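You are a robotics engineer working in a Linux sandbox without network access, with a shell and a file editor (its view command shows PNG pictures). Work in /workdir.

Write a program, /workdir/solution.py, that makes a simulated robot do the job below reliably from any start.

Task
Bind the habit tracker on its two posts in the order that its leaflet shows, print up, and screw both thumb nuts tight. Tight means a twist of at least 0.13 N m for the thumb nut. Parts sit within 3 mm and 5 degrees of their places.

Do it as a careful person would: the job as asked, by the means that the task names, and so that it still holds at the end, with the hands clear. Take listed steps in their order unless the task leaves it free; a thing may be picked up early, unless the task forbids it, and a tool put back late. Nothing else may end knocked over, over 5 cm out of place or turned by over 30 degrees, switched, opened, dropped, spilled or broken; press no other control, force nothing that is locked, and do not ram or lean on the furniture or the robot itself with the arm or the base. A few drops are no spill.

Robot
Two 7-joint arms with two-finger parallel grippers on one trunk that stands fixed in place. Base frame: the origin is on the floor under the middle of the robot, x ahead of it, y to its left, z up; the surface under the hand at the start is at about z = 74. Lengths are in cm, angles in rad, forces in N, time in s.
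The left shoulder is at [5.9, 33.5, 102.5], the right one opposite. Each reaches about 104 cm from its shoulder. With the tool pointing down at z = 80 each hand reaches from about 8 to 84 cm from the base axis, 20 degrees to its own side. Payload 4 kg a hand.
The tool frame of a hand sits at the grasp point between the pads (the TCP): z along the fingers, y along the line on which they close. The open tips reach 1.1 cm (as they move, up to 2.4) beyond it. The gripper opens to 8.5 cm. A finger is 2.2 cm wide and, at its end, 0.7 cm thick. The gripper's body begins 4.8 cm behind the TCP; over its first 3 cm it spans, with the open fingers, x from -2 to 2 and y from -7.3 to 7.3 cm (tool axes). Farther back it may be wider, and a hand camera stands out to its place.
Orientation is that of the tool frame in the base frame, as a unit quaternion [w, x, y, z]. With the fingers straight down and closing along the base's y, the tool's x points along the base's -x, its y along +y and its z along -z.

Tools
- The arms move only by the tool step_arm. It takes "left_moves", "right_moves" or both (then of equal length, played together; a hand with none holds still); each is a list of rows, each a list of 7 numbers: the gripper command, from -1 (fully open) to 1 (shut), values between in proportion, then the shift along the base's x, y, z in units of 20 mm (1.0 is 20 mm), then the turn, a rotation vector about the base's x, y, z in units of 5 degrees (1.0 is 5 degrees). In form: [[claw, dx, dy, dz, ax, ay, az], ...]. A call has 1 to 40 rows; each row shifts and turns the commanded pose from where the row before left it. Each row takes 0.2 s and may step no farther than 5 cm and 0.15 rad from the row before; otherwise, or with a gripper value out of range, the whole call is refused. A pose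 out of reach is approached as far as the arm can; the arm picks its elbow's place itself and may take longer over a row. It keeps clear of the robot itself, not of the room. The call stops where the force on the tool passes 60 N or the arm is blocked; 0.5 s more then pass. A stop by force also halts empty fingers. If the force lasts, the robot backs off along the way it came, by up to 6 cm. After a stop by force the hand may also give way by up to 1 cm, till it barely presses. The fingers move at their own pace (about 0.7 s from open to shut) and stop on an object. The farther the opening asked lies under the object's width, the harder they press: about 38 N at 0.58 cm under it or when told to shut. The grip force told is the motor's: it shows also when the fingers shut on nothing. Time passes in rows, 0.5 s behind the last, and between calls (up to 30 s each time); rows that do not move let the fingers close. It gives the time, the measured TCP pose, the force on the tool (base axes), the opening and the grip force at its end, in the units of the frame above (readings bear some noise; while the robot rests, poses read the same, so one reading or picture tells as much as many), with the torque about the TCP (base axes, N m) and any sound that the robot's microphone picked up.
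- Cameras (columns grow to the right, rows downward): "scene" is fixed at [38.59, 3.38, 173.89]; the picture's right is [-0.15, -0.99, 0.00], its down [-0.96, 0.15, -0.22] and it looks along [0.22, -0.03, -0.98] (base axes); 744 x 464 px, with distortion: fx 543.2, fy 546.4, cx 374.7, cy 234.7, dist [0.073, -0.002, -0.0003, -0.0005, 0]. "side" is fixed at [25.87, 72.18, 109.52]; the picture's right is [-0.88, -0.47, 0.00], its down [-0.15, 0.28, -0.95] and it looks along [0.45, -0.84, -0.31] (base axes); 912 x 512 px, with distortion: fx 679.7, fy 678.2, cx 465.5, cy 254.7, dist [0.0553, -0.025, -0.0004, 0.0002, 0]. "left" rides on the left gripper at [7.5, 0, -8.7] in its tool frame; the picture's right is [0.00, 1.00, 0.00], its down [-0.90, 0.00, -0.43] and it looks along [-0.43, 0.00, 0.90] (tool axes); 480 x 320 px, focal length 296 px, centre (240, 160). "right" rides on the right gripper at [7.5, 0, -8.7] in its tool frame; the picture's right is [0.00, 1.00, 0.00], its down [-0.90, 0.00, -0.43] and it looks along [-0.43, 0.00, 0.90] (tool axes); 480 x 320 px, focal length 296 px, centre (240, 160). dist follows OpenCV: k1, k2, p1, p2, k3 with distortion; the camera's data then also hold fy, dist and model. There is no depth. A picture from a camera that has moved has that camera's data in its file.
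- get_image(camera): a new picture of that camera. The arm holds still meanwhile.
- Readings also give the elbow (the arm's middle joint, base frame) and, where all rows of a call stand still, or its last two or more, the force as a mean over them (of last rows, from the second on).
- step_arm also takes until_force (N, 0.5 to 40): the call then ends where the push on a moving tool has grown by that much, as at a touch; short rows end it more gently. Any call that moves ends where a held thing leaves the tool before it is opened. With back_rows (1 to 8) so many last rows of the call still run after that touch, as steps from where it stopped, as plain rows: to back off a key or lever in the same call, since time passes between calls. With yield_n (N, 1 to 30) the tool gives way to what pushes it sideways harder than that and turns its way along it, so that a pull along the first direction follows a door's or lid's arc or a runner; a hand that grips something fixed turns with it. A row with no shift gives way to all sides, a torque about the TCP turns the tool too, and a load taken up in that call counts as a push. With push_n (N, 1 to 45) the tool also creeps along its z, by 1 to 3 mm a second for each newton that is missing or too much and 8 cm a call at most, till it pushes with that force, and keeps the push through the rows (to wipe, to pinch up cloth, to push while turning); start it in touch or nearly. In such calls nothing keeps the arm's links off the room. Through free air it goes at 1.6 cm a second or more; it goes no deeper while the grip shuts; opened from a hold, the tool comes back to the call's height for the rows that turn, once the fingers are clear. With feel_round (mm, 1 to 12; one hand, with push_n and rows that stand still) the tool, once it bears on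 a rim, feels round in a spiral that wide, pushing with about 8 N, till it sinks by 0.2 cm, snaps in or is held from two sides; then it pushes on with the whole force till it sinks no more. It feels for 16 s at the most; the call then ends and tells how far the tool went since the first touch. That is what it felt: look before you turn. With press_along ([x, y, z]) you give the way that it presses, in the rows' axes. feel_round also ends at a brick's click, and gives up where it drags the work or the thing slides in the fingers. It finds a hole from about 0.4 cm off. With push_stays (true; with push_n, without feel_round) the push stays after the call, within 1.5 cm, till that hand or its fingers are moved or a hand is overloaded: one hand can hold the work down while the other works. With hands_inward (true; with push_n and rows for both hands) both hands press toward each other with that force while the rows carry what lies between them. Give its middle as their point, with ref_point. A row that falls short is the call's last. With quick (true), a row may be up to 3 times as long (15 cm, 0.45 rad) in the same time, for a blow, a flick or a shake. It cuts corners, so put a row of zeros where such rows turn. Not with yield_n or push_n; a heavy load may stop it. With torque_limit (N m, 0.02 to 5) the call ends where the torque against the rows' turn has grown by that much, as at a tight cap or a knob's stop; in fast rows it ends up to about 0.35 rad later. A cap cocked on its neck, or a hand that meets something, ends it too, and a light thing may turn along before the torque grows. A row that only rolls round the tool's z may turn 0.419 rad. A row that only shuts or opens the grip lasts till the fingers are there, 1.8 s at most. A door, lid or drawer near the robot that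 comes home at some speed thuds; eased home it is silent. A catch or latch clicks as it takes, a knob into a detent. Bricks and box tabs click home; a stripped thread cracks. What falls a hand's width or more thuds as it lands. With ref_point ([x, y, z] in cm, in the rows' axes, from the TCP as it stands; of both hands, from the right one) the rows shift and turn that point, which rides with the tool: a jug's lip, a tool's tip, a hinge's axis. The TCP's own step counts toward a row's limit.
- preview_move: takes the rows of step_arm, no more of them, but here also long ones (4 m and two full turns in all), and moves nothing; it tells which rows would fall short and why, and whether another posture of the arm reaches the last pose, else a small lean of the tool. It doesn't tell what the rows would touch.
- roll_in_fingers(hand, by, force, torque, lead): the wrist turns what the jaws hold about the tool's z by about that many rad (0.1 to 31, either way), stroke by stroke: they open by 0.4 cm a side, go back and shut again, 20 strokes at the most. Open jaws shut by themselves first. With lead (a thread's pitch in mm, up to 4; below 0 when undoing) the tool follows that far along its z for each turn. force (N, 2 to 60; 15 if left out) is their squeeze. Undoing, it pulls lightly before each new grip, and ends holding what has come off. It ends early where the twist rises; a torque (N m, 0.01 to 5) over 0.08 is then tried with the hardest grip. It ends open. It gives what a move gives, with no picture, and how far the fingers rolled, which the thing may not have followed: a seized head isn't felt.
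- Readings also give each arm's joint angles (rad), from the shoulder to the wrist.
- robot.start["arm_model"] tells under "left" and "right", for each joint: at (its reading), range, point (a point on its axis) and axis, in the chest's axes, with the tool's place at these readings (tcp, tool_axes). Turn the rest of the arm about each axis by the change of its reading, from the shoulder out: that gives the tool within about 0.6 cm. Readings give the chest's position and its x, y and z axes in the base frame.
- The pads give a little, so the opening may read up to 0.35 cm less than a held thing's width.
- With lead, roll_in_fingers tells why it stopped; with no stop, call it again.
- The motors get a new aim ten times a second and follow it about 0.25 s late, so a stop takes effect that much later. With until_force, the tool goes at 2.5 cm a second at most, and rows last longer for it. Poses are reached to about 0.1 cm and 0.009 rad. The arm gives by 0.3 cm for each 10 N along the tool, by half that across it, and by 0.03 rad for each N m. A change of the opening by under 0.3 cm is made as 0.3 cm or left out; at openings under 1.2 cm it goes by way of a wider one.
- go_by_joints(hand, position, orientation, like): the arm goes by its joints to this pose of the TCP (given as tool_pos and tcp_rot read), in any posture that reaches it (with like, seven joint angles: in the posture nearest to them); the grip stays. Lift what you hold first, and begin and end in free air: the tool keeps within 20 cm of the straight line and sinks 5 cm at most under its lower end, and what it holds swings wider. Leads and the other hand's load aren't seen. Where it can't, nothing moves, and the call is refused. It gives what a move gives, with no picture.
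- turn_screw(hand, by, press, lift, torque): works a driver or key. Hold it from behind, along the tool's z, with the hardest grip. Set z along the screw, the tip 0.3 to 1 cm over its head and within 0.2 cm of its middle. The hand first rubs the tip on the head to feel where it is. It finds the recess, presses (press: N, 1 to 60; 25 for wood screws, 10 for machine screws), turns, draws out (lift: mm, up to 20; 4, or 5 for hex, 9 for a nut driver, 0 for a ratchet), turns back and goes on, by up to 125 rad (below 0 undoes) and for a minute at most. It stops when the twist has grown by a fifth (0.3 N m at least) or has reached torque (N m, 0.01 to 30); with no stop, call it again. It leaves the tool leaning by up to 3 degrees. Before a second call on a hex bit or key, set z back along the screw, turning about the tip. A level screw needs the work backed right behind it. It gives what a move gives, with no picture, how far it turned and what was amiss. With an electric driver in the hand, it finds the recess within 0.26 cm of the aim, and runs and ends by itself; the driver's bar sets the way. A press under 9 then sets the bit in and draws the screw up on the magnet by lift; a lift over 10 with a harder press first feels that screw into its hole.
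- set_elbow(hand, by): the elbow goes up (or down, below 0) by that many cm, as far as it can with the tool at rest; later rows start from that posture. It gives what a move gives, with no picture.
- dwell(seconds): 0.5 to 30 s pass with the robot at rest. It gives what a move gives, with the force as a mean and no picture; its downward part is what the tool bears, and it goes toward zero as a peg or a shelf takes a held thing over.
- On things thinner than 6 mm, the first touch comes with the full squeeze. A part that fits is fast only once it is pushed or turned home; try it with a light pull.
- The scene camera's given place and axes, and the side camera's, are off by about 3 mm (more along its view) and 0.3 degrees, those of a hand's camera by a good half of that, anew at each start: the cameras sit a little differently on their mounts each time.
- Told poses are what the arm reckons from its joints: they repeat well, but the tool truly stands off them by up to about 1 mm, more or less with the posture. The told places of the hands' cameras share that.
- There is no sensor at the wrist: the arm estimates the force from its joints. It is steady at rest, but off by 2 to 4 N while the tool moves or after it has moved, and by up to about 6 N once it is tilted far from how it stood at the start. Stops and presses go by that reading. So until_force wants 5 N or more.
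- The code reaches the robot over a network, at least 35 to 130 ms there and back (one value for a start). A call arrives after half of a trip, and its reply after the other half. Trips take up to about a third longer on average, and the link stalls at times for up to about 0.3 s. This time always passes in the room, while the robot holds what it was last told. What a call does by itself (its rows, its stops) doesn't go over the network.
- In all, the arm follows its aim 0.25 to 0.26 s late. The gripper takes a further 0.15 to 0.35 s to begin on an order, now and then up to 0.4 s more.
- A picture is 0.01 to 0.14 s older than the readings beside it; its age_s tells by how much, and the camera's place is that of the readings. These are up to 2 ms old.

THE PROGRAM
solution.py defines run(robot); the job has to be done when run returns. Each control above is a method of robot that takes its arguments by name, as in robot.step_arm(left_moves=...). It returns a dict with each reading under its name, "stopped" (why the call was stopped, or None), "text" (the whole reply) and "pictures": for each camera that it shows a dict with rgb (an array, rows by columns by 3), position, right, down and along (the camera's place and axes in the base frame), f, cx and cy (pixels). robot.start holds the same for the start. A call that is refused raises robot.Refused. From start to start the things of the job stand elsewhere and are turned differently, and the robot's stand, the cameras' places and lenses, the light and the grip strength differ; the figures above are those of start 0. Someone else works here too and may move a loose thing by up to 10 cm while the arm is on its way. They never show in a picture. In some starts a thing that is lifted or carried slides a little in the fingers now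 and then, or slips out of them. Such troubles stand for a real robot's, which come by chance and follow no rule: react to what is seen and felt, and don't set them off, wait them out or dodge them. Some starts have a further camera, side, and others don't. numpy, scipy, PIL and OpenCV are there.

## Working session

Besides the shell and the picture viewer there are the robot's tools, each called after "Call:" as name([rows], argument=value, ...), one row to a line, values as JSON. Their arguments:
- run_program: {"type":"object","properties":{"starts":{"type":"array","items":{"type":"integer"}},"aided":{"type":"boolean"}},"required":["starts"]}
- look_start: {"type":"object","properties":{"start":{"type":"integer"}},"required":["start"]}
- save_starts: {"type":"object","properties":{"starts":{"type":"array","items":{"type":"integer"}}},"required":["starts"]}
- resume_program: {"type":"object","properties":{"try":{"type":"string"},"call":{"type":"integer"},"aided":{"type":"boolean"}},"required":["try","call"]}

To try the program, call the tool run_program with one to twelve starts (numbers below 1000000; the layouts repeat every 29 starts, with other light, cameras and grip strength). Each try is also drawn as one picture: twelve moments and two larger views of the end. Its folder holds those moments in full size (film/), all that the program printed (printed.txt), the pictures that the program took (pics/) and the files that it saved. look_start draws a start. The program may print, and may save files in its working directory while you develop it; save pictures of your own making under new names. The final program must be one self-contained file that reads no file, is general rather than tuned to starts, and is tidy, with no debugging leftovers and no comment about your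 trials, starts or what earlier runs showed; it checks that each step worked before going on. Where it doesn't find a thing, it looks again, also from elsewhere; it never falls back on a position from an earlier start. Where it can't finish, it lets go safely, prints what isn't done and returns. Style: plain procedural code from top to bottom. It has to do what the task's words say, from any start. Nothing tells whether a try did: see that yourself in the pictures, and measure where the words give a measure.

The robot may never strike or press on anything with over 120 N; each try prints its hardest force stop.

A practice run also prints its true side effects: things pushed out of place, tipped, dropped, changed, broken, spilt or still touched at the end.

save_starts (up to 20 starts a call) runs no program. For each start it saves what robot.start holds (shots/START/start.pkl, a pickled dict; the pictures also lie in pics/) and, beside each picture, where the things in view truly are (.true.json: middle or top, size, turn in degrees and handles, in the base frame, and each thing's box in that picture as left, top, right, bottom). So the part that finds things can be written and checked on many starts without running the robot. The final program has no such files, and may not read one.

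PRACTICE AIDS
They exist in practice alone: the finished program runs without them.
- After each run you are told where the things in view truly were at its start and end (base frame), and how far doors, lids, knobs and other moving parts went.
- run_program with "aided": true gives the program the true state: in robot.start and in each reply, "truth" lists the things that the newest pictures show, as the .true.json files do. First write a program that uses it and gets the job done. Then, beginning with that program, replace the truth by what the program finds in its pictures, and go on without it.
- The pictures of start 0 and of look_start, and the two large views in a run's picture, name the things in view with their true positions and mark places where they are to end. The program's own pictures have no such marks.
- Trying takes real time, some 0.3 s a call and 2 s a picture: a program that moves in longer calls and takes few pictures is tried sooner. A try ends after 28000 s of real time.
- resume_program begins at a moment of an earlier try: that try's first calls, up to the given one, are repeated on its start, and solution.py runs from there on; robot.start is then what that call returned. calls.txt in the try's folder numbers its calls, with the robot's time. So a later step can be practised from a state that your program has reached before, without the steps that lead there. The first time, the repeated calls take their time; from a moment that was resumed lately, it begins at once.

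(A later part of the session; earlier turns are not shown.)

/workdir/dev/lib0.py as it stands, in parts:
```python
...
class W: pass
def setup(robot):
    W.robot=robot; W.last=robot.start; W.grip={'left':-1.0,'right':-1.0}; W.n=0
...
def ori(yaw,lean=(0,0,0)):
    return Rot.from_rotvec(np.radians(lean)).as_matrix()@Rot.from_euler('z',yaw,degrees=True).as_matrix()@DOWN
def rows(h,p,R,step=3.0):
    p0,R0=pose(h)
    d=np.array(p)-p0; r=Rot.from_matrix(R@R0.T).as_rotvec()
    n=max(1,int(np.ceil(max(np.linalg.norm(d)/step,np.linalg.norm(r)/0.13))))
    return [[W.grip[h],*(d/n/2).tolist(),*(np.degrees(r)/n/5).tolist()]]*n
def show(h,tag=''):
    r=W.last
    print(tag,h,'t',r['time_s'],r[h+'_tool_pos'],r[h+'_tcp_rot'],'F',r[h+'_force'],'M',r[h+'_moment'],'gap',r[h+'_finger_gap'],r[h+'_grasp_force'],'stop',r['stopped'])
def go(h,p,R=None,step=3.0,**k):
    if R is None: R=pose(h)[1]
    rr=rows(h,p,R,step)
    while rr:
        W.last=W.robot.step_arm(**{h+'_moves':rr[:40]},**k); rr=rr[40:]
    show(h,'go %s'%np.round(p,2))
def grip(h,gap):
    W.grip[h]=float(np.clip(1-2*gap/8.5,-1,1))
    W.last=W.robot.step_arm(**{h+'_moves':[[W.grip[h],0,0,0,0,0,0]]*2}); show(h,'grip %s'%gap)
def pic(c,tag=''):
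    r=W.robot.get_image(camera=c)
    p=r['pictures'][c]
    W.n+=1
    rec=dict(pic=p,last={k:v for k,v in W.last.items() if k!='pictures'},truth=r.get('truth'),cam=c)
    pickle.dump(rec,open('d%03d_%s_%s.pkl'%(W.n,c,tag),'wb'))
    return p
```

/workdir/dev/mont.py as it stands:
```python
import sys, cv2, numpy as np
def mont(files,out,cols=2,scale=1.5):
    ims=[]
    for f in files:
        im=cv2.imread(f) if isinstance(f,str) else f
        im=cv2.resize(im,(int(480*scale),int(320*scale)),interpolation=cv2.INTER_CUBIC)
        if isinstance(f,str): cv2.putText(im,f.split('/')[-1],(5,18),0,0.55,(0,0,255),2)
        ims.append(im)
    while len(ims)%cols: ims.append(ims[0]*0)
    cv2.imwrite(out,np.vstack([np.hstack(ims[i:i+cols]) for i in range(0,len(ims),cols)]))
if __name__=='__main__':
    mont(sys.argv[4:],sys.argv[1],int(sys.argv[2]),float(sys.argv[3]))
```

View /workdir/dev/m.png

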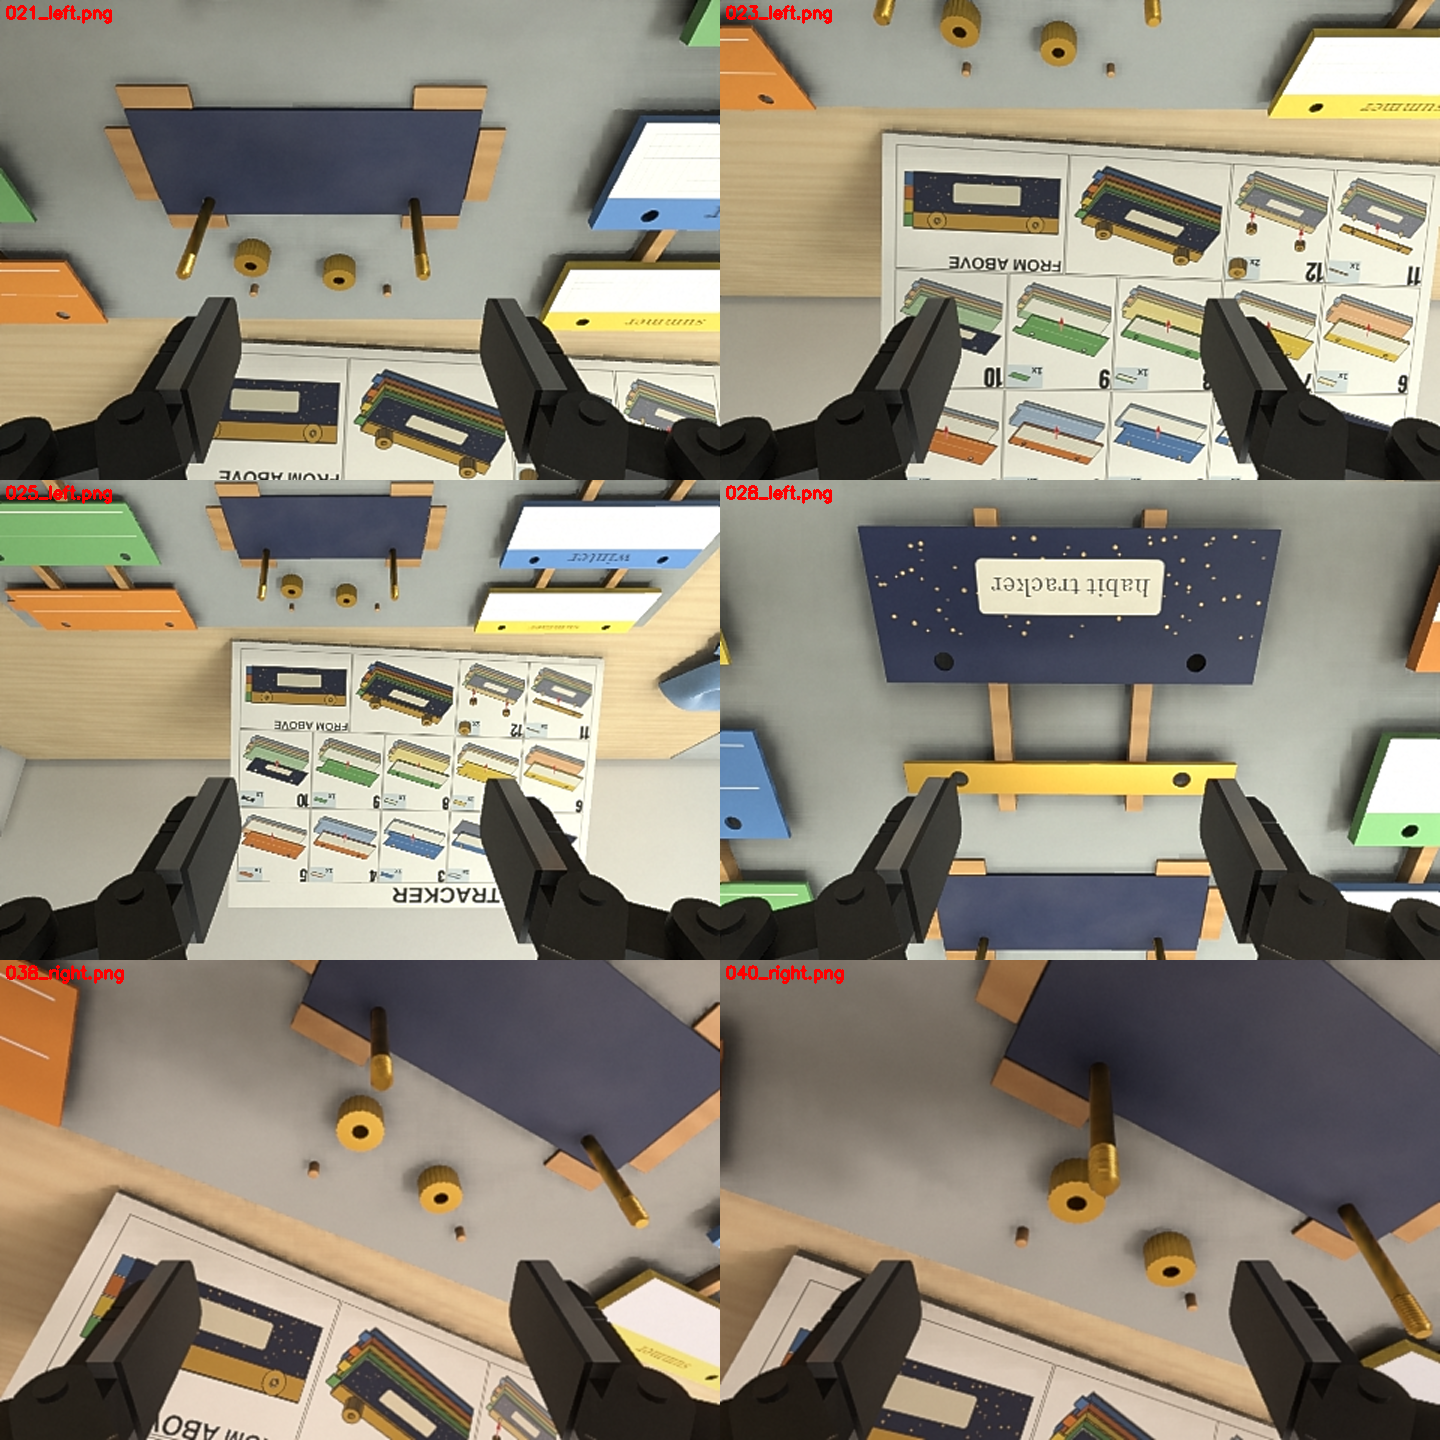

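View /workdir/dev/m2.png

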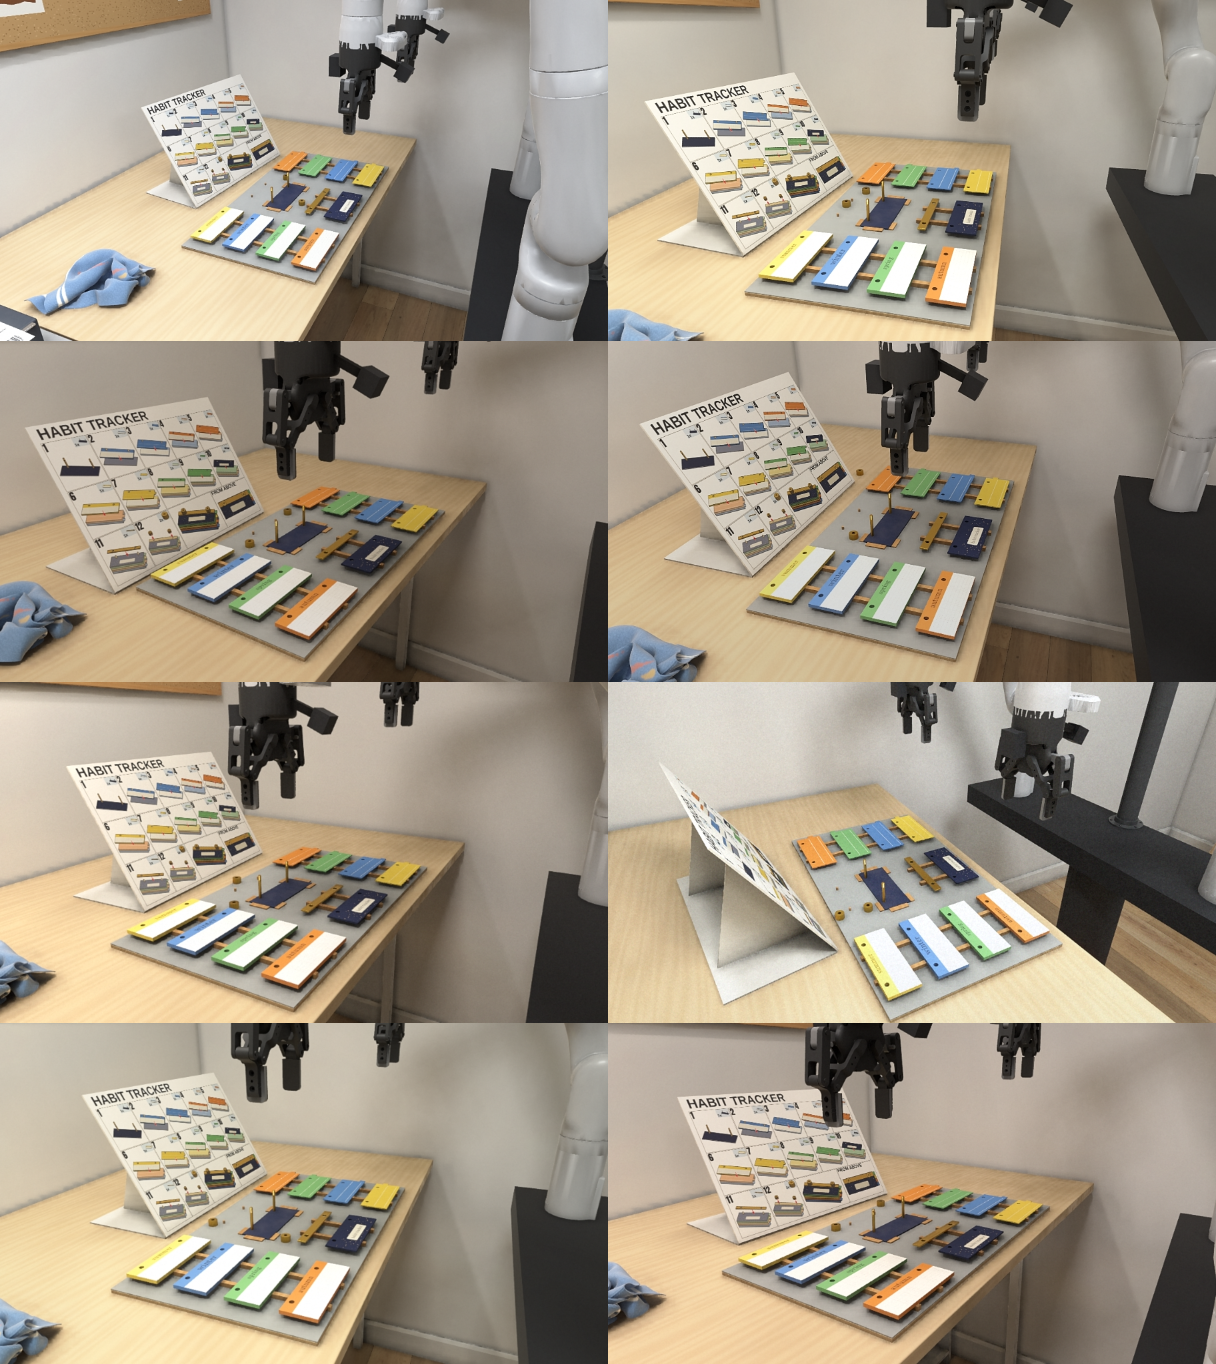

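```bash
cd /workdir; cat > dev/e2.py <<'E'
def look_R(along, up=(0,0,1)):
    a=np.array(along,float); a/=np.linalg.norm(a)
    r=np.cross(a,up); r/=np.linalg.norm(r); d=np.cross(a,r)
    C=np.array([[0,1,0],[-0.9027,0,-0.4304],[-0.4304,0,0.9027]]).T
    return np.array([r,d,a]).T@C.T
def run(robot):
    setup(robot)
    for i,(p,a) in enumerate([([55,20,115],[-0.3,-1,0.2]),([60,0,130],[-0.5,-1,0.0]),([40,15,140],[-0.1,-1,-0.1])]):
        R=look_R(a)
        q=Rot.from_matrix(R).as_quat()
        try:
            W.last=robot.go_by_joints(hand='left',position=p,orientation=[q[3],q[0],q[1],q[2]])
            show('left'); pic('left','wall')
        except robot.Refused as e: print(e)
E
cat dev/lib0.py dev/e2.py > solution.py
```

```text
(no output)
```

Call:
run_program(starts=[0])

```text
start 0: the program ran to its end; ended at 6 s after 4 calls; force stops 0; side effects: none; picture: runs/004_start0/film.png
truly, at the start (base frame, cm): blue page block middle [67.8, 18.6, 75.9], turned -90.0 degrees; blue tab card middle [59.0, -23.8, 75.7], turned -90.0 degrees; orange page block middle [50.2, 18.6, 75.9], turned -90.0 degrees; orange tab card middle [76.6, -23.8, 75.7], turned -90.0 degrees; yellow page block middle [76.6, 18.6, 75.9], turned -90.0 degrees; yellow tab card middle [50.2, -23.8, 75.7], turned -90.0 degrees; green page block middle [59.0, 18.6, 75.9], turned -90.0 degrees; green tab card middle [67.8, -23.8, 75.7], turned -90.0 degrees; starry front cover middle [50.9, -2.4, 75.7], turned -90.0 degrees; spine bar middle [58.4, -2.4, 75.7], turned -90.0 degrees; thumb nut middle [74.9, -1.2, 75.4], turned 89.0 degrees; thumb nut middle [73.7, -5.9, 75.4], turned -80.0 degrees; binding project board middle [63.4, -2.4, 74.8], turned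 -90.0 degrees; tracker back cover middle [67.9, -2.4, 77.3], turned -90.0 degrees
truly, at the end (base frame, cm): blue page block middle [67.8, 18.6, 75.9], turned -90.0 degrees; blue tab card middle [59.0, -23.8, 75.7], turned -90.0 degrees; orange page block middle [50.2, 18.6, 75.9], turned -90.0 degrees; orange tab card middle [76.6, -23.8, 75.7], turned -90.0 degrees; yellow page block middle [76.6, 18.6, 75.9], turned -90.0 degrees; yellow tab card middle [50.2, -23.8, 75.7], turned -90.0 degrees; green page block middle [59.0, 18.6, 75.9], turned -90.0 degrees; green tab card middle [67.8, -23.8, 75.7], turned -90.0 degrees; starry front cover middle [50.9, -2.4, 75.7], turned -90.0 degrees; spine bar middle [58.4, -2.4, 75.7], turned -90.0 degrees; thumb nut middle [74.9, -1.2, 75.4], turned 89.0 degrees; thumb nut middle [73.7, -5.9, 75.4], turned -80.0 degrees; binding project board middle [63.4, -2.4, 74.8], turned -90.0 degrees; tracker back cover middle [67.9, -2.4, 77.3], turned -90.0 degrees
it found no way there; nothing moved
it found no way there; nothing moved
 left t 6.1 [40.01, 14.99, 139.98] [0.608, 0.386, -0.426, 0.548] F [-3.5, -1.6, 0.5] M [-0.22, 0.05, 0.73] gap 8.53 0.2 stop None
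```

```bash
cd /workdir; ls runs/004_start0/pics; cat runs/004_start0/pics/00[1-9]*.json; python3 dev/mont.py dev/m.png 2 1.5 runs/004_start0/pics/00[1-9]*.png shots/14/pics/000_scene.png
```

```text
000_left.json
000_left.png
000_right.json
000_right.png
000_scene.json
000_scene.png
000_side.json
000_side.png
005_left.json
005_left.png
{"position": [41.09, 25.81, 144.16], "right": [-0.995, 0.1001, 0.0019], "down": [0.0082, 0.0996, -0.995], "along": [-0.0997, -0.99, -0.0999], "f": 295.9, "cx": 240.0, "cy": 160.0, "age_s": 0.054}
```

View /workdir/dev/m.png

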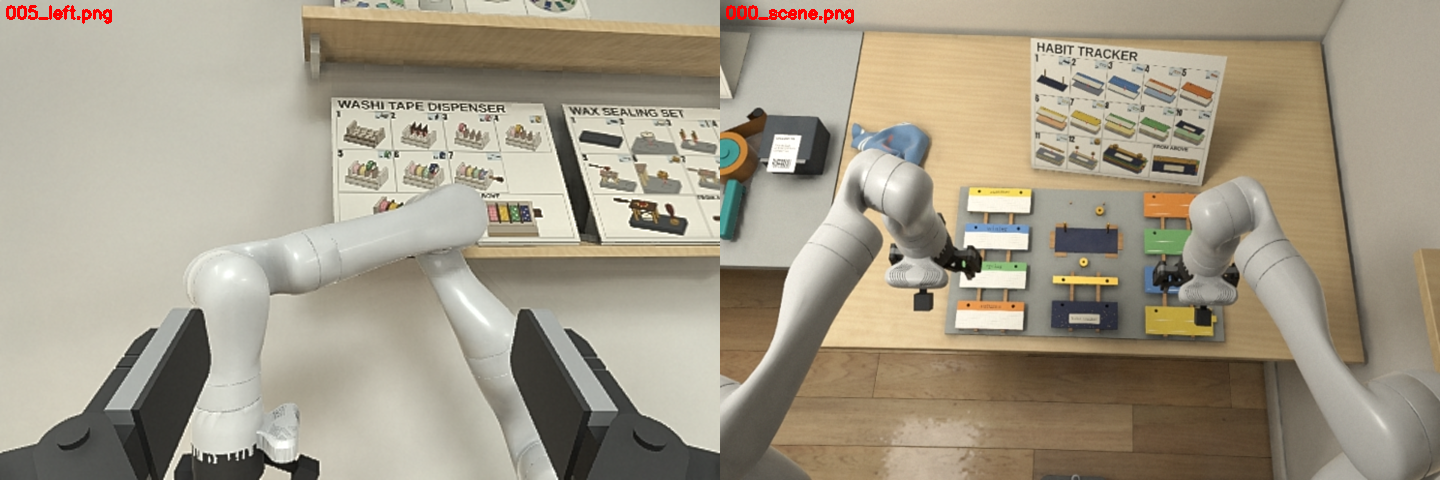

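```bash
cd /workdir; sed -i "s/'stop',r\['stopped'\])/'stop',r['stopped'],'el',r[h+'_elbow'],r[h+'_joint angles'])/" dev/lib0.py
cat > dev/e3.py <<'E'
def run(robot):
    setup(robot)
    W.last=robot.set_elbow(hand='right',by=5); show('right','elbow'); print(W.last['text'][:200])
    RR=ori(-90); RL=ori(90,(-20,0,0))
    go('right',[55,-18,95],ori(-45))
    go('right',[59,-20,88],RR); pic('right','tab')
    go('right',[59,-23.8,84],RR); pic('right','tab')
    go('right',[50.2,-23.8,84],RR); pic('right','tab')
    go('right',[76.6,-23.8,81],RR); pic('right','tab')
    go('right',[67.9,-10,86],RR); pic('right','post')
    go('right',[67.9,-2.4,86],RR); pic('right','post')
    go('right',[67.9,-2.4,83],RR); pic('right','post')
    go('right',[58.4,-2.4,84],RR); pic('right','spine')
    go('right',[50.9,-2.4,82],RR); pic('right','front')
    go('right',[50,-20,90],RR)
    go('left',[67.8,18.6,86],RL); pic('left','a')
    go('left',[67.8,18.6,81],RL); pic('left','b')
    go('left',[76.6,18.6,82],RL); pic('left','b')
    go('left',[67.9,5,86],RL); pic('left','post')
    go('left',[67.9,-2.4,86],RL); pic('left','post')
    go('left',[67.9,-2.4,83],RL); pic('left','post')
    go('left',[50,20,90],RL); pic('scene','clear')
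E
cat dev/lib0.py dev/e3.py > solution.py
```

```text
(no output)
```

Call:
run_program(starts=[0], aided=true)

```text
start 0: the program ran to its end; ended at 32 s after 35 calls; force stops 0; side effects: none; picture: runs/005_start0/film.png
truly, at the start (base frame, cm): blue page block middle [67.8, 18.6, 75.9], turned -90.0 degrees; blue tab card middle [59.0, -23.8, 75.7], turned -90.0 degrees; orange page block middle [50.2, 18.6, 75.9], turned -90.0 degrees; orange tab card middle [76.6, -23.8, 75.7], turned -90.0 degrees; yellow page block middle [76.6, 18.6, 75.9], turned -90.0 degrees; yellow tab card middle [50.2, -23.8, 75.7], turned -90.0 degrees; green page block middle [59.0, 18.6, 75.9], turned -90.0 degrees; green tab card middle [67.8, -23.8, 75.7], turned -90.0 degrees; starry front cover middle [50.9, -2.4, 75.7], turned -90.0 degrees; spine bar middle [58.4, -2.4, 75.7], turned -90.0 degrees; thumb nut middle [74.9, -1.2, 75.4], turned 89.0 degrees; thumb nut middle [73.7, -5.9, 75.4], turned -80.0 degrees; binding project board middle [63.4, -2.4, 74.8], turned -90.0 degrees; tracker back cover middle [67.9, -2.4, 77.3], turned -90.0 degrees
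truly, at the end (base frame, cm): blue page block middle [67.8, 18.6, 75.9], turned -90.0 degrees; blue tab card middle [59.0, -23.8, 75.7], turned -90.0 degrees; orange page block middle [50.2, 18.6, 75.9], turned -90.0 degrees; orange tab card middle [76.6, -23.8, 75.7], turned -90.0 degrees; yellow page block middle [76.6, 18.6, 75.9], turned -90.0 degrees; yellow tab card middle [50.2, -23.8, 75.7], turned -90.0 degrees; green page block middle [59.0, 18.6, 75.9], turned -90.0 degrees; green tab card middle [67.8, -23.8, 75.7], turned -90.0 degrees; starry front cover middle [50.9, -2.4, 75.7], turned -90.0 degrees; spine bar middle [58.4, -2.4, 75.7], turned -90.0 degrees; thumb nut middle [74.9, -1.2, 75.4], turned 89.0 degrees; thumb nut middle [73.7, -5.9, 75.4], turned -80.0 degrees; binding project board middle [63.4, -2.4, 74.8], turned -90.0 degrees; tracker back cover middle [67.9, -2.4, 77.3], turned -90.0 degrees
9, 0.576, -0.079, 1.449, 1.138]
go [67.9 -2.4 83. ] right t 14.4 [67.95, -2.36, 82.96] [-0.001, 0.707, 0.707, 0.001] F [1.6, -2.6, 0.3] M [0.37, 0.32, 0.04] gap 8.53 0.1 stop None el [40.19, -15.9, 120.0] [0.478, 1.14, 0.082, 0.627, -0.077, 1.377, 1.143]
go [58.4 -2.4 84. ] right t 16.0 [58.34, -2.44, 84.04] [0.0, 0.706, 0.708, 0.001] F [0.6, -0.7, -0.1] M [-0.05, 0.36, -0.12] gap 8.53 0.0 stop None el [33.6, -15.79, 129.18] [0.574, 0.881, 0.103, 1.161, -0.089, 1.101, 1.103]
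go [50.9 -2.4 82. ] right t 17.2 [50.94, -2.46, 81.91] [-0.001, 0.707, 0.707, 0.001] F [0.9, -2.4, -0.1] M [0.3, 0.31, -0.05] gap 8.53 0.0 stop None el [30.01, -15.59, 132.29] [0.646, 0.78, 0.089, 1.461, -0.08, 0.904, 1.038]
go [ 50 -20  90] right t 19.2 [49.96, -20.02, 90.11] [-0.001, 0.707, 0.707, -0.002] F [0.6, -1.1, -0.4] M [0.2, 0.43, 0.09] gap 8.53 0.1 stop None el [25.29, -26.51, 139.3] [0.353, 0.504, 0.099, 1.688, -0.058, 0.956, 1.339]
go [67.8 18.6 86. ] left t 22.6 [67.82, 18.52, 85.97] [-0.123, -0.696, 0.697, -0.121] F [-0.5, -0.2, -0.7] M [-0.01, -0.12, 0.13] gap 8.53 0.1 stop None el [39.91, 36.68, 127.09] [-0.093, 0.949, -0.356, 1.07, -0.065, 1.117, 1.484]
go [67.8 18.6 81. ] left t 23.6 [67.76, 18.64, 80.98] [-0.122, -0.695, 0.698, -0.123] F [-0.7, -0.2, 1.5] M [0.03, 0.05, 0.44] gap 8.53 0.0 stop None el [41.29, 37.13, 125.09] [-0.099, 1.011, -0.356, 1.121, -0.056, 1.009, 1.513]
go [76.6 18.6 82. ] left t 24.9 [76.64, 18.59, 82.03] [0.126, 0.698, -0.694, 0.126] F [0.2, 1.0, 1.8] M [-0.17, 0.05, 0.29] gap 8.53 0.0 stop None el [46.01, 34.29, 115.58] [-0.017, 1.258, -0.328, 0.492, -0.045, 1.379, 1.492]
go [67.9  5.  86. ] left t 26.9 [67.89, 4.99, 86.01] [0.122, 0.696, -0.696, 0.122] F [0.1, 1.5, 1.0] M [-0.27, 0.02, 0.27] gap 8.53 0.0 stop None el [41.09, 28.5, 125.21] [0.143, 1.004, -0.339, 0.942, -0.051, 1.112, 1.278]
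go [67.9 -2.4 86. ] left t 28.3 [67.86, -2.44, 86.02] [0.121, 0.697, -0.696, 0.122] F [0.7, 2.2, 1.9] M [-0.19, 0.07, 0.24] gap 8.53 0.0 stop None el [41.5, 23.39, 122.89] [0.278, 1.07, -0.318, 0.789, -0.04, 1.161, 1.169]
go [67.9 -2.4 83. ] left t 29.3 [68.02, -2.33, 82.96] [0.121, 0.697, -0.696, 0.122] F [1.5, -0.3, 2.3] M [0.02, 0.1, 0.11] gap 8.53 0.0 stop None el [42.2, 23.49, 121.7] [0.272, 1.103, -0.319, 0.819, -0.038, 1.101, 1.185]
go [50 20 90] left t 32.0 [49.88, 19.94, 90.0] [-0.126, -0.694, 0.698, -0.124] F [1.8, 1.1, 0.4] M [-0.3, 0.23, 0.04] gap 8.53 0.0 stop None el [26.8, 39.18, 138.5] [-0.262, 0.548, -0.456, 1.766, -0.162, 0.836, 1.553]
```

```bash
cd /workdir; head -12 runs/005_start0/printed.txt | cut -c1-250; cd runs/005_start0/pics; ls *_right.png *_left.png | tr '\n' ' '; python3 /workdir/dev/mont.py /workdir/dev/m.png 3 1.1 $(ls *_right.png | sed -n '3p;5,10p') $(ls *_left.png | sed -n '3,7p')
```

```text
elbow right t 1.4 [50.37, -20.32, 103.84] [0.0, 0.0, 1.0, 0.0] F [-0.1, -0.4, 0.5] M [0.12, 0.09, 0.02] gap 8.53 0.0 stop None el [22.09, -32.51, 141.29] [0.065, 0.398, -0.318, 1.405, 0.124, 1.36, 2.756]
time_s: 1.4
left_tool_pos: [48.86, 23.75, 98.48]
left_tcp_rot: [0.001, 0.001, 1.0, -0.001]
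left_force: [0.0, 0.0, 0.0]
left_moment: [0.0, -0.01, 0.0]
left_finger_gap: 8.53
left_grasp_force: 0.1
left_j
go [ 55 -18  95] right t 3.3 [54.97, -17.96, 95.03] [0.0, 0.382, 0.924, 0.0] F [-0.5, -1.5, 0.7] M [0.41, 0.12, -0.04] gap 8.53 0.0 stop None el [27.9, -28.5, 138.1] [0.229, 0.564, -0.11, 1.408, 0.063, 1.173, 2.012]
go [ 59 -20  88] right t 5.3 [59.09, -20.06, 87.96] [0.0, 0.708, 0.707, -0.003] F [-0.6, -0.9, -0.2] M [0.21, 0.14, 0.06] gap 8.53 0.0 stop None el [32.5, -25.9, 134.42] [0.281, 0.709, 0.079, 1.379, -0.056, 1.061, 1.374]
go [ 59.  -23.8  84. ] right t 6.3 [58.94, -23.76, 84.06] [0.0, 0.707, 0.707, 0.004] F [0.5, -0.4, -0.4] M [0.13, 0.21, -0.07] gap 8.53 0.2 stop None el [33.72, -27.3, 133.7] [0.223, 0.735, 0.094, 1.473, -0.084, 0.932, 1.468]
000_left.png 000_right.png 005_right.png 007_right.png 009_right.png 011_right.png 014_right.png 016_right.png 018_right.png 021_right.png 023_right.png 027_left.png 029_left.png 031_left.png 033_left.png 036_left.png 038_left.png 
```

View /workdir/dev/m.png

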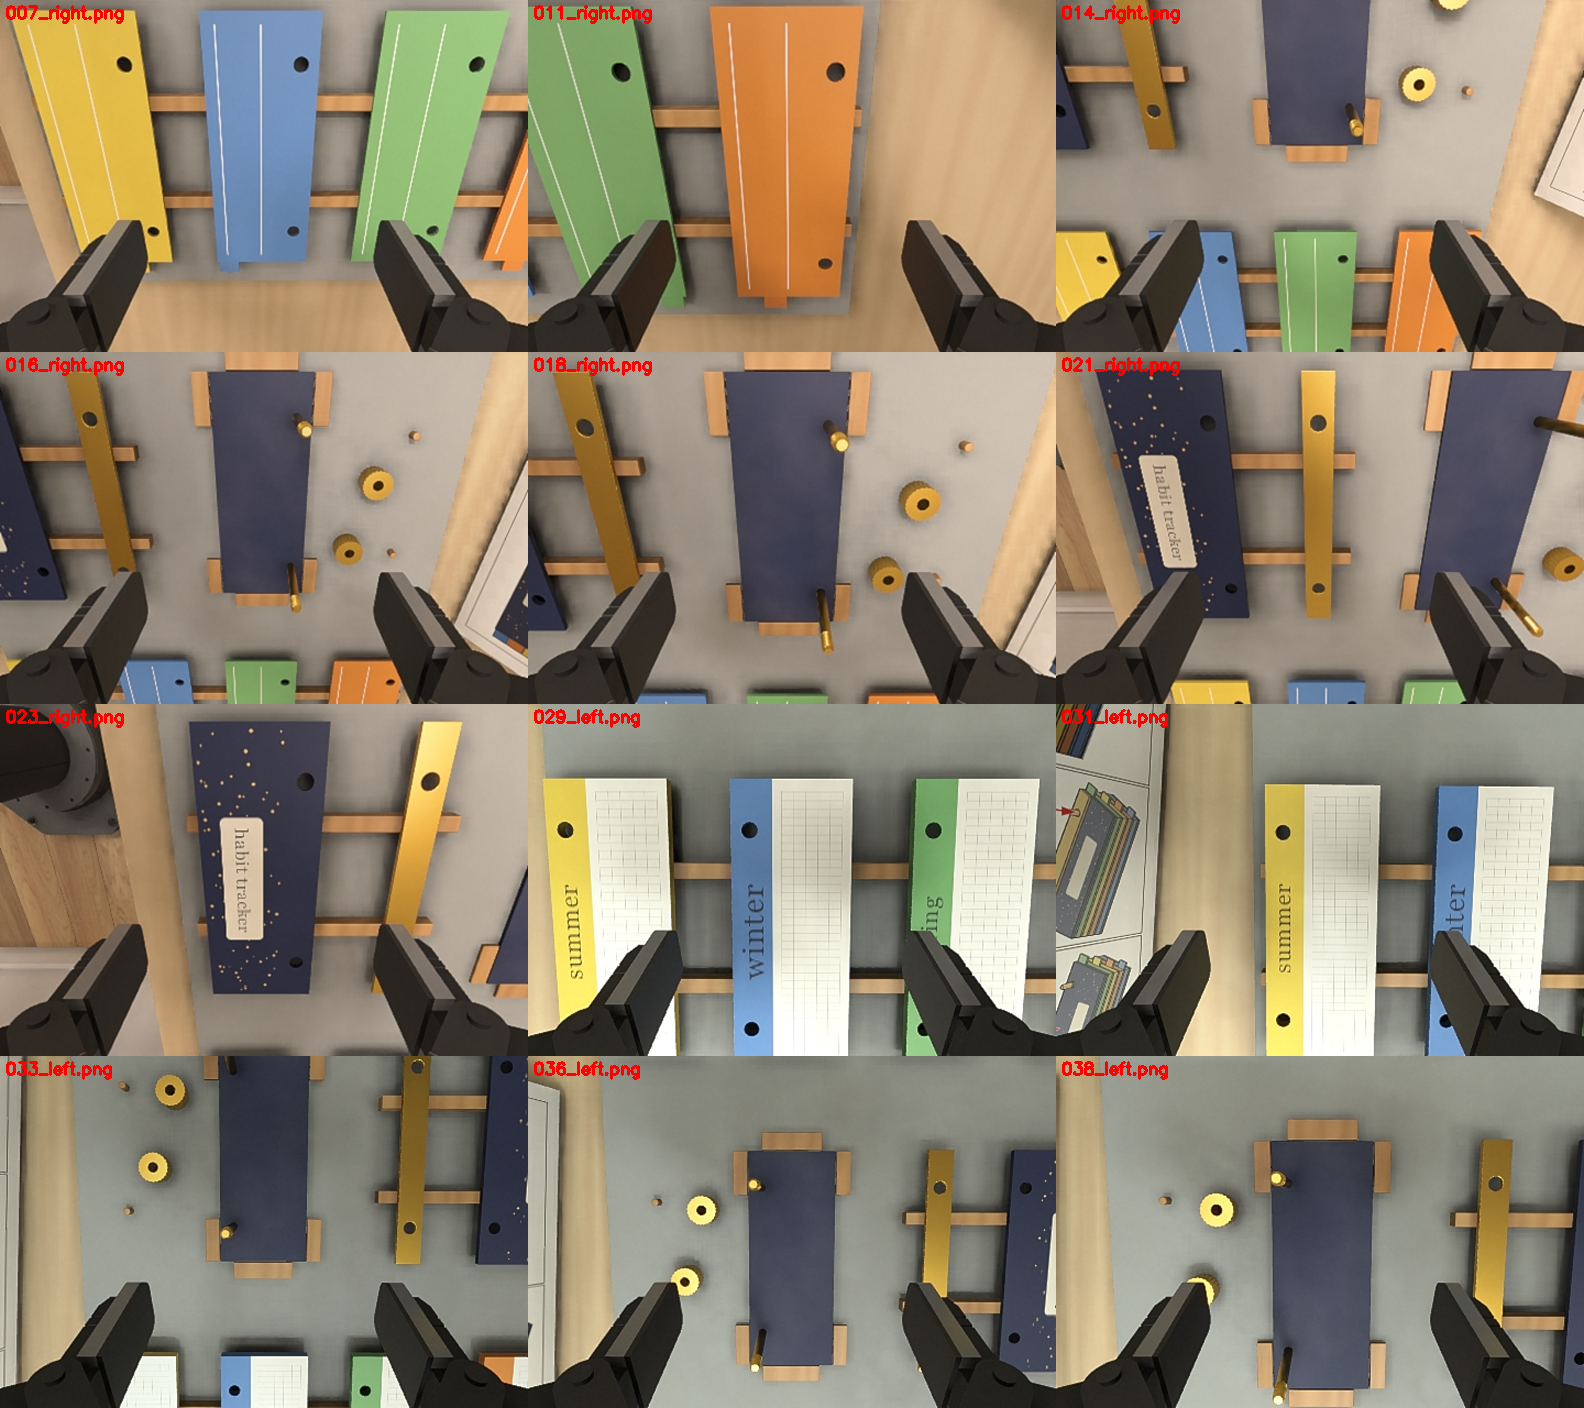

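```bash
cd /workdir; cat > dev/ortho.py <<'E'
import numpy as np, cv2, pickle, glob
def project(p,P):
    d=np.asarray(P,float)-p['position']
    z=d@p['along']; x=d@p['right']/z; y=d@p['down']/z
    if 'dist' in p:
        k1,k2,p1,p2,k3=p['dist']; r=x*x+y*y; s=1+k1*r+k2*r*r+k3*r**3
        x,y=x*s+2*p1*x*y+p2*(r+2*x*x), y*s+p1*(r+2*y*y)+2*p2*x*y
    return np.stack([p['cx']+p['f']*x,p['cy']+p.get('fy',p['f'])*y],-1)
def ortho(p,cx,cy,z,hx,hy,res,grid=1):
    ys=cy+hy-np.arange(int(2*hy/res)+1)*res; xs=cx+hx-np.arange(int(2*hx/res)+1)*res
    X,Y=np.meshgrid(xs,ys,indexing='ij')
    uv=project(p,np.stack([X,Y,X*0+z],-1)).astype(np.float32)-0.5
    im=cv2.remap(p['rgb'],uv[...,0],uv[...,1],cv2.INTER_CUBIC)[...,::-1].copy()
    if grid:
        for k in np.arange(-int(hx),int(hx)+1,grid):
            for j in np.arange(-int(hy),int(hy)+1,grid):
                cv2.circle(im,(int(round((hy-j)/res)),int(round((hx-k)/res))),1,(0,0,255),-1)
    return im
def load(run,n): return pickle.load(open(glob.glob(f'/workdir/runs/{run}*/d{n:03d}_*.pkl')[0],'rb'))
E
cd dev; python3 - <<'E'
from ortho import *
a=ortho(load('005',2)['pic'],59,-23.4,75.8,4,9,0.025)
b=ortho(load('005',11)['pic'],67.8,18.6,76.2,4,9,0.025)
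c=ortho(load('005',7)['pic'],67.9,-2.4,75.1,4,9,0.025)
d=ortho(load('005',7)['pic'],67.9,-2.4,79.9,4,9,0.025)
e=ortho(load('005',8)['pic'],58.4,-2.4,75.9,4,9,0.025)
f=ortho(load('005',9)['pic'],50.9,-2.4,75.9,4,9,0.025)
cv2.imwrite('m.png',np.vstack([np.hstack([a,b]),np.hstack([c,d]),np.hstack([e,f])]))
E
cd ..; cat > dev/e4.py <<'E'
def touch(h):
    W.last=W.robot.step_arm(**{h+'_moves':[[W.grip[h],0,0,-0.1,0,0,0]]*20},until_force=6); show(h,'touch')
def run(robot):
    setup(robot)
    W.last=robot.set_elbow(hand='right',by=5)
    RR=ori(-90); RL=ori(90,(-20,0,0))
    go('right',[55,-18,95],ori(-45))
    go('right',[57,-13,80],RR)
    for g in (8.5,7.5,6.6,5.8,4,2.6,1.8,0):
        grip('right',g); pic('right','gap%s'%g); go('right',[57,-13,78],RR); touch('right'); go('right',[57,-13,79],RR)
    go('right',[55,-22,88],RR)
    def do(h,R,c,top,th,stack,width=5.8,dx=0,dz=0):
        grip(h,width+1.4)
        a=R[:,2]
        tip=1.95 if width>3 else 2.35
        g=np.array([c[0],c[1],top-th-0.2+dz])-a*tip
        go(h,g+[0,0,5],R); pic(h,'pre'); go(h,g,R,1.5); pic(h,'down')
        grip(h,width-0.25); pic(h,'grip')
        go(h,g+[0,0,5.5],R,1.5); pic(h,'lift')
        t=np.array([67.9+dx,-2.4,0])-np.array([c[0],c[1],top-th])+g
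        go(h,t+[0,0,80.6],R); pic(h,'over'); pic('side','over')
        rr=rows(h,t+[0,0,stack+0.45],R,0.5)
        W.last=robot.step_arm(**{h+'_moves':rr},until_force=8); show(h,'insert'); pic(h,'in'); pic('side','in')
        grip(h,width+1.0); pic(h,'open')
        go(h,t+[0,0,83],R,1.5); pic(h,'after')
        go(h,[56,22 if h=='left' else -22,86],R)
    z=75.1
    for bx,tx in ((67.8,59),(50.2,76.6),(76.6,50.2),(59,67.8)):
        do('left',RL,(bx,18.6),76.2,0.6,z,dz=0.2); z+=0.6
        do('right',RR,(tx,-23.4),75.8,0.2,z); z+=0.2
    do('right',RR,(50.9,-2.4),75.9,0.3,z); z+=0.3
    do('right',RR,(58.4,-2.4),75.9,0.3,z,1.6,2.1); z+=0.3
    pic('side','end')
E
cat dev/lib0.py dev/e4.py > solution.py
```

```text
(no output)
```

View /workdir/dev/m.png

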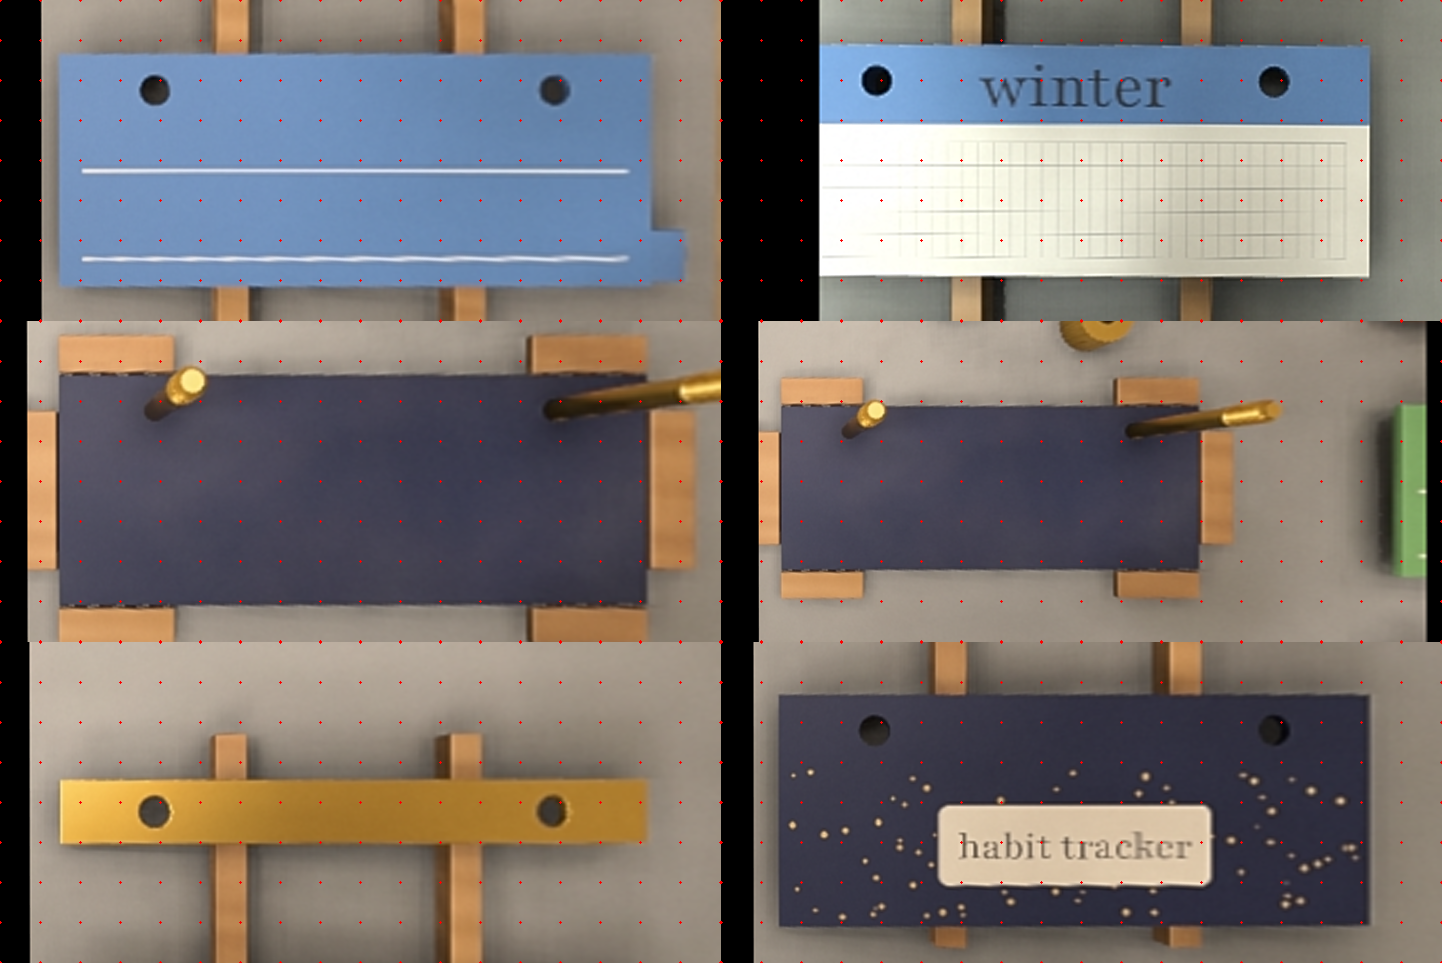

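```bash
cd /workdir; sed -i 's/1.6,2.1)/1.6,2.0)/' dev/e4.py; cat dev/lib0.py dev/e4.py > solution.py
```

```text
(no output)
```

Call:
run_program(starts=[0], aided=true)

```text
start 0: the program ran to its end; ended at 229 s after 245 calls; force stops 0; side effects: none; picture: runs/006_start0/film.png
truly, at the start (base frame, cm): blue page block middle [67.8, 18.6, 75.9], turned -90.0 degrees; blue tab card middle [59.0, -23.8, 75.7], turned -90.0 degrees; orange page block middle [50.2, 18.6, 75.9], turned -90.0 degrees; orange tab card middle [76.6, -23.8, 75.7], turned -90.0 degrees; yellow page block middle [76.6, 18.6, 75.9], turned -90.0 degrees; yellow tab card middle [50.2, -23.8, 75.7], turned -90.0 degrees; green page block middle [59.0, 18.6, 75.9], turned -90.0 degrees; green tab card middle [67.8, -23.8, 75.7], turned -90.0 degrees; starry front cover middle [50.9, -2.4, 75.7], turned -90.0 degrees; spine bar middle [58.4, -2.4, 75.7], turned -90.0 degrees; thumb nut middle [74.9, -1.2, 75.4], turned 89.0 degrees; thumb nut middle [73.7, -5.9, 75.4], turned -80.0 degrees; binding project board middle [63.4, -2.4, 74.8], turned -90.0 degrees; tracker back cover middle [67.9, -2.4, 77.3], turned -90.0 degrees
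truly, at the end (base frame, cm): blue page block middle [67.9, -2.5, 75.4], turned -90.0 degrees; blue tab card middle [68.1, -2.9, 75.8], turned -90.0 degrees; orange page block middle [66.6, -2.3, 76.2], turned -90.0 degrees; orange tab card middle [68.0, -3.0, 76.6], turned -90.0 degrees; yellow page block middle [67.9, -2.4, 76.9], turned -90.0 degrees; yellow tab card middle [68.0, -2.8, 77.3], turned -90.0 degrees; green page block middle [67.9, -2.3, 77.7], turned -90.0 degrees; green tab card middle [67.4, -16.8, 76.6], turned -91.0 degrees; starry front cover middle [50.9, -2.2, 75.7], turned -90.0 degrees; spine bar middle [70.0, -2.4, 78.3], turned -90.0 degrees; thumb nut middle [74.9, -1.2, 75.4], turned 89.0 degrees; thumb nut middle [73.7, -5.9, 75.4], turned -80.0 degrees; binding project board middle [63.4, -2.4, 74.8], turned -90.0 degrees; tracker back cover middle [68.0, -2.5, 77.3], turned -90.0 degrees; painting cloth middle [86.1, 45.7, 76.0], its own corners [[84.3, 45.4, 74.1], [80.2, 37.6, 74.7], [90.6, 42.7, 74.1], [95.6, 56.3, 75.8]], 29% lying open; binding leaflet middle [94.7, 6.3, 87.3], turned -95.0 degrees
461, 1.126, 0.014, 0.597, -0.014, 1.417, 1.121]
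go [ 56 -22  86] right t 212.6 [55.94, -22.04, 86.04] [-0.001, 0.706, 0.708, 0.002] F [0.6, -0.9, -0.4] M [0.11, 0.2, 0.12] gap 6.84 0.0 stop None el [31.29, -28.1, 135.7] [0.213, 0.66, 0.002, 1.55, -0.005, 0.929, 1.367]
grip 3.0 right t 214.4 [55.98, -22.01, 86.02] [0.002, 0.706, 0.708, -0.002] F [1.1, -0.3, -0.8] M [0.09, 0.26, -0.04] gap 3.04 0.1 stop None el [31.4, -27.8, 135.6] [0.222, 0.663, 0.007, 1.543, 0.002, 0.937, 1.356]
go [58.4  -2.4  82.75] right t 216.4 [58.41, -2.42, 82.67] [0.0, 0.706, 0.708, -0.001] F [1.1, -1.4, -1.2] M [0.32, 0.13, 0.01] gap 3.04 0.1 stop None el [34.71, -16.5, 128.49] [0.539, 0.904, 0.024, 1.161, -0.021, 1.08, 1.059]
go [58.4  -2.4  77.75] right t 217.8 [58.44, -2.35, 77.78] [-0.001, 0.709, 0.705, 0.001] F [0.4, -0.6, -0.3] M [0.14, 0.13, -0.01] gap 3.04 0.1 stop None el [36.08, -15.8, 126.3] [0.536, 0.969, 0.019, 1.197, -0.021, 0.976, 1.052]
grip 1.35 right t 219.4 [58.43, -2.37, 77.79] [-0.001, 0.71, 0.705, 0.001] F [0.3, -0.8, -0.9] M [0.16, 0.06, -0.04] gap 1.59 18.0 stop None el [36.08, -15.8, 126.3] [0.536, 0.967, 0.019, 1.197, -0.021, 0.976, 1.052]
go [58.4  -2.4  83.25] right t 220.9 [58.39, -2.43, 83.21] [-0.001, 0.707, 0.708, -0.001] F [0.4, -0.3, -2.0] M [0.1, 0.14, 0.0] gap 1.59 17.3 stop None el [34.6, -16.81, 128.8] [0.531, 0.895, 0.01, 1.157, -0.012, 1.091, 1.054]
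go [69.9  -2.4  82.75] right t 222.4 [69.85, -2.37, 82.69] [-0.001, 0.707, 0.708, -0.001] F [0.1, -1.7, -0.1] M [0.22, 0.15, 0.02] gap 1.59 17.9 stop None el [41.99, -16.4, 116.61] [0.447, 1.229, 0.012, 0.438, -0.012, 1.48, 1.131]
insert right t 223.7 [69.92, -2.39, 81.28] [0.003, 0.706, 0.708, 0.002] F [-0.5, -2.3, -0.5] M [0.19, 0.06, -0.04] gap 1.59 17.8 stop None el [41.9, -16.31, 116.7] [0.449, 1.225, 0.014, 0.487, -0.009, 1.424, 1.131]
grip 2.6 right t 225.3 [69.92, -2.39, 81.29] [0.003, 0.706, 0.708, 0.002] F [-0.3, -2.3, 0.2] M [0.19, 0.07, -0.03] gap 2.64 0.1 stop None el [41.9, -16.31, 116.7] [0.449, 1.225, 0.012, 0.487, -0.009, 1.424, 1.131]
go [69.9  -2.4  85.15] right t 226.6 [69.93, -2.4, 85.08] [-0.003, 0.708, 0.706, -0.001] F [1.0, -1.7, -0.9] M [0.33, 0.18, -0.02] gap 2.64 0.1 stop None el [42.0, -16.51, 116.8] [0.443, 1.223, 0.009, 0.374, -0.014, 1.55, 1.127]
go [ 56 -22  86] right t 229.2 [55.91, -22.04, 86.07] [0.001, 0.708, 0.706, 0.004] F [1.4, -1.2, 0.9] M [0.18, 0.34, -0.3] gap 2.64 0.1 stop None el [31.21, -28.11, 135.81] [0.215, 0.656, 0.002, 1.555, -0.003, 0.922, 1.358]
```

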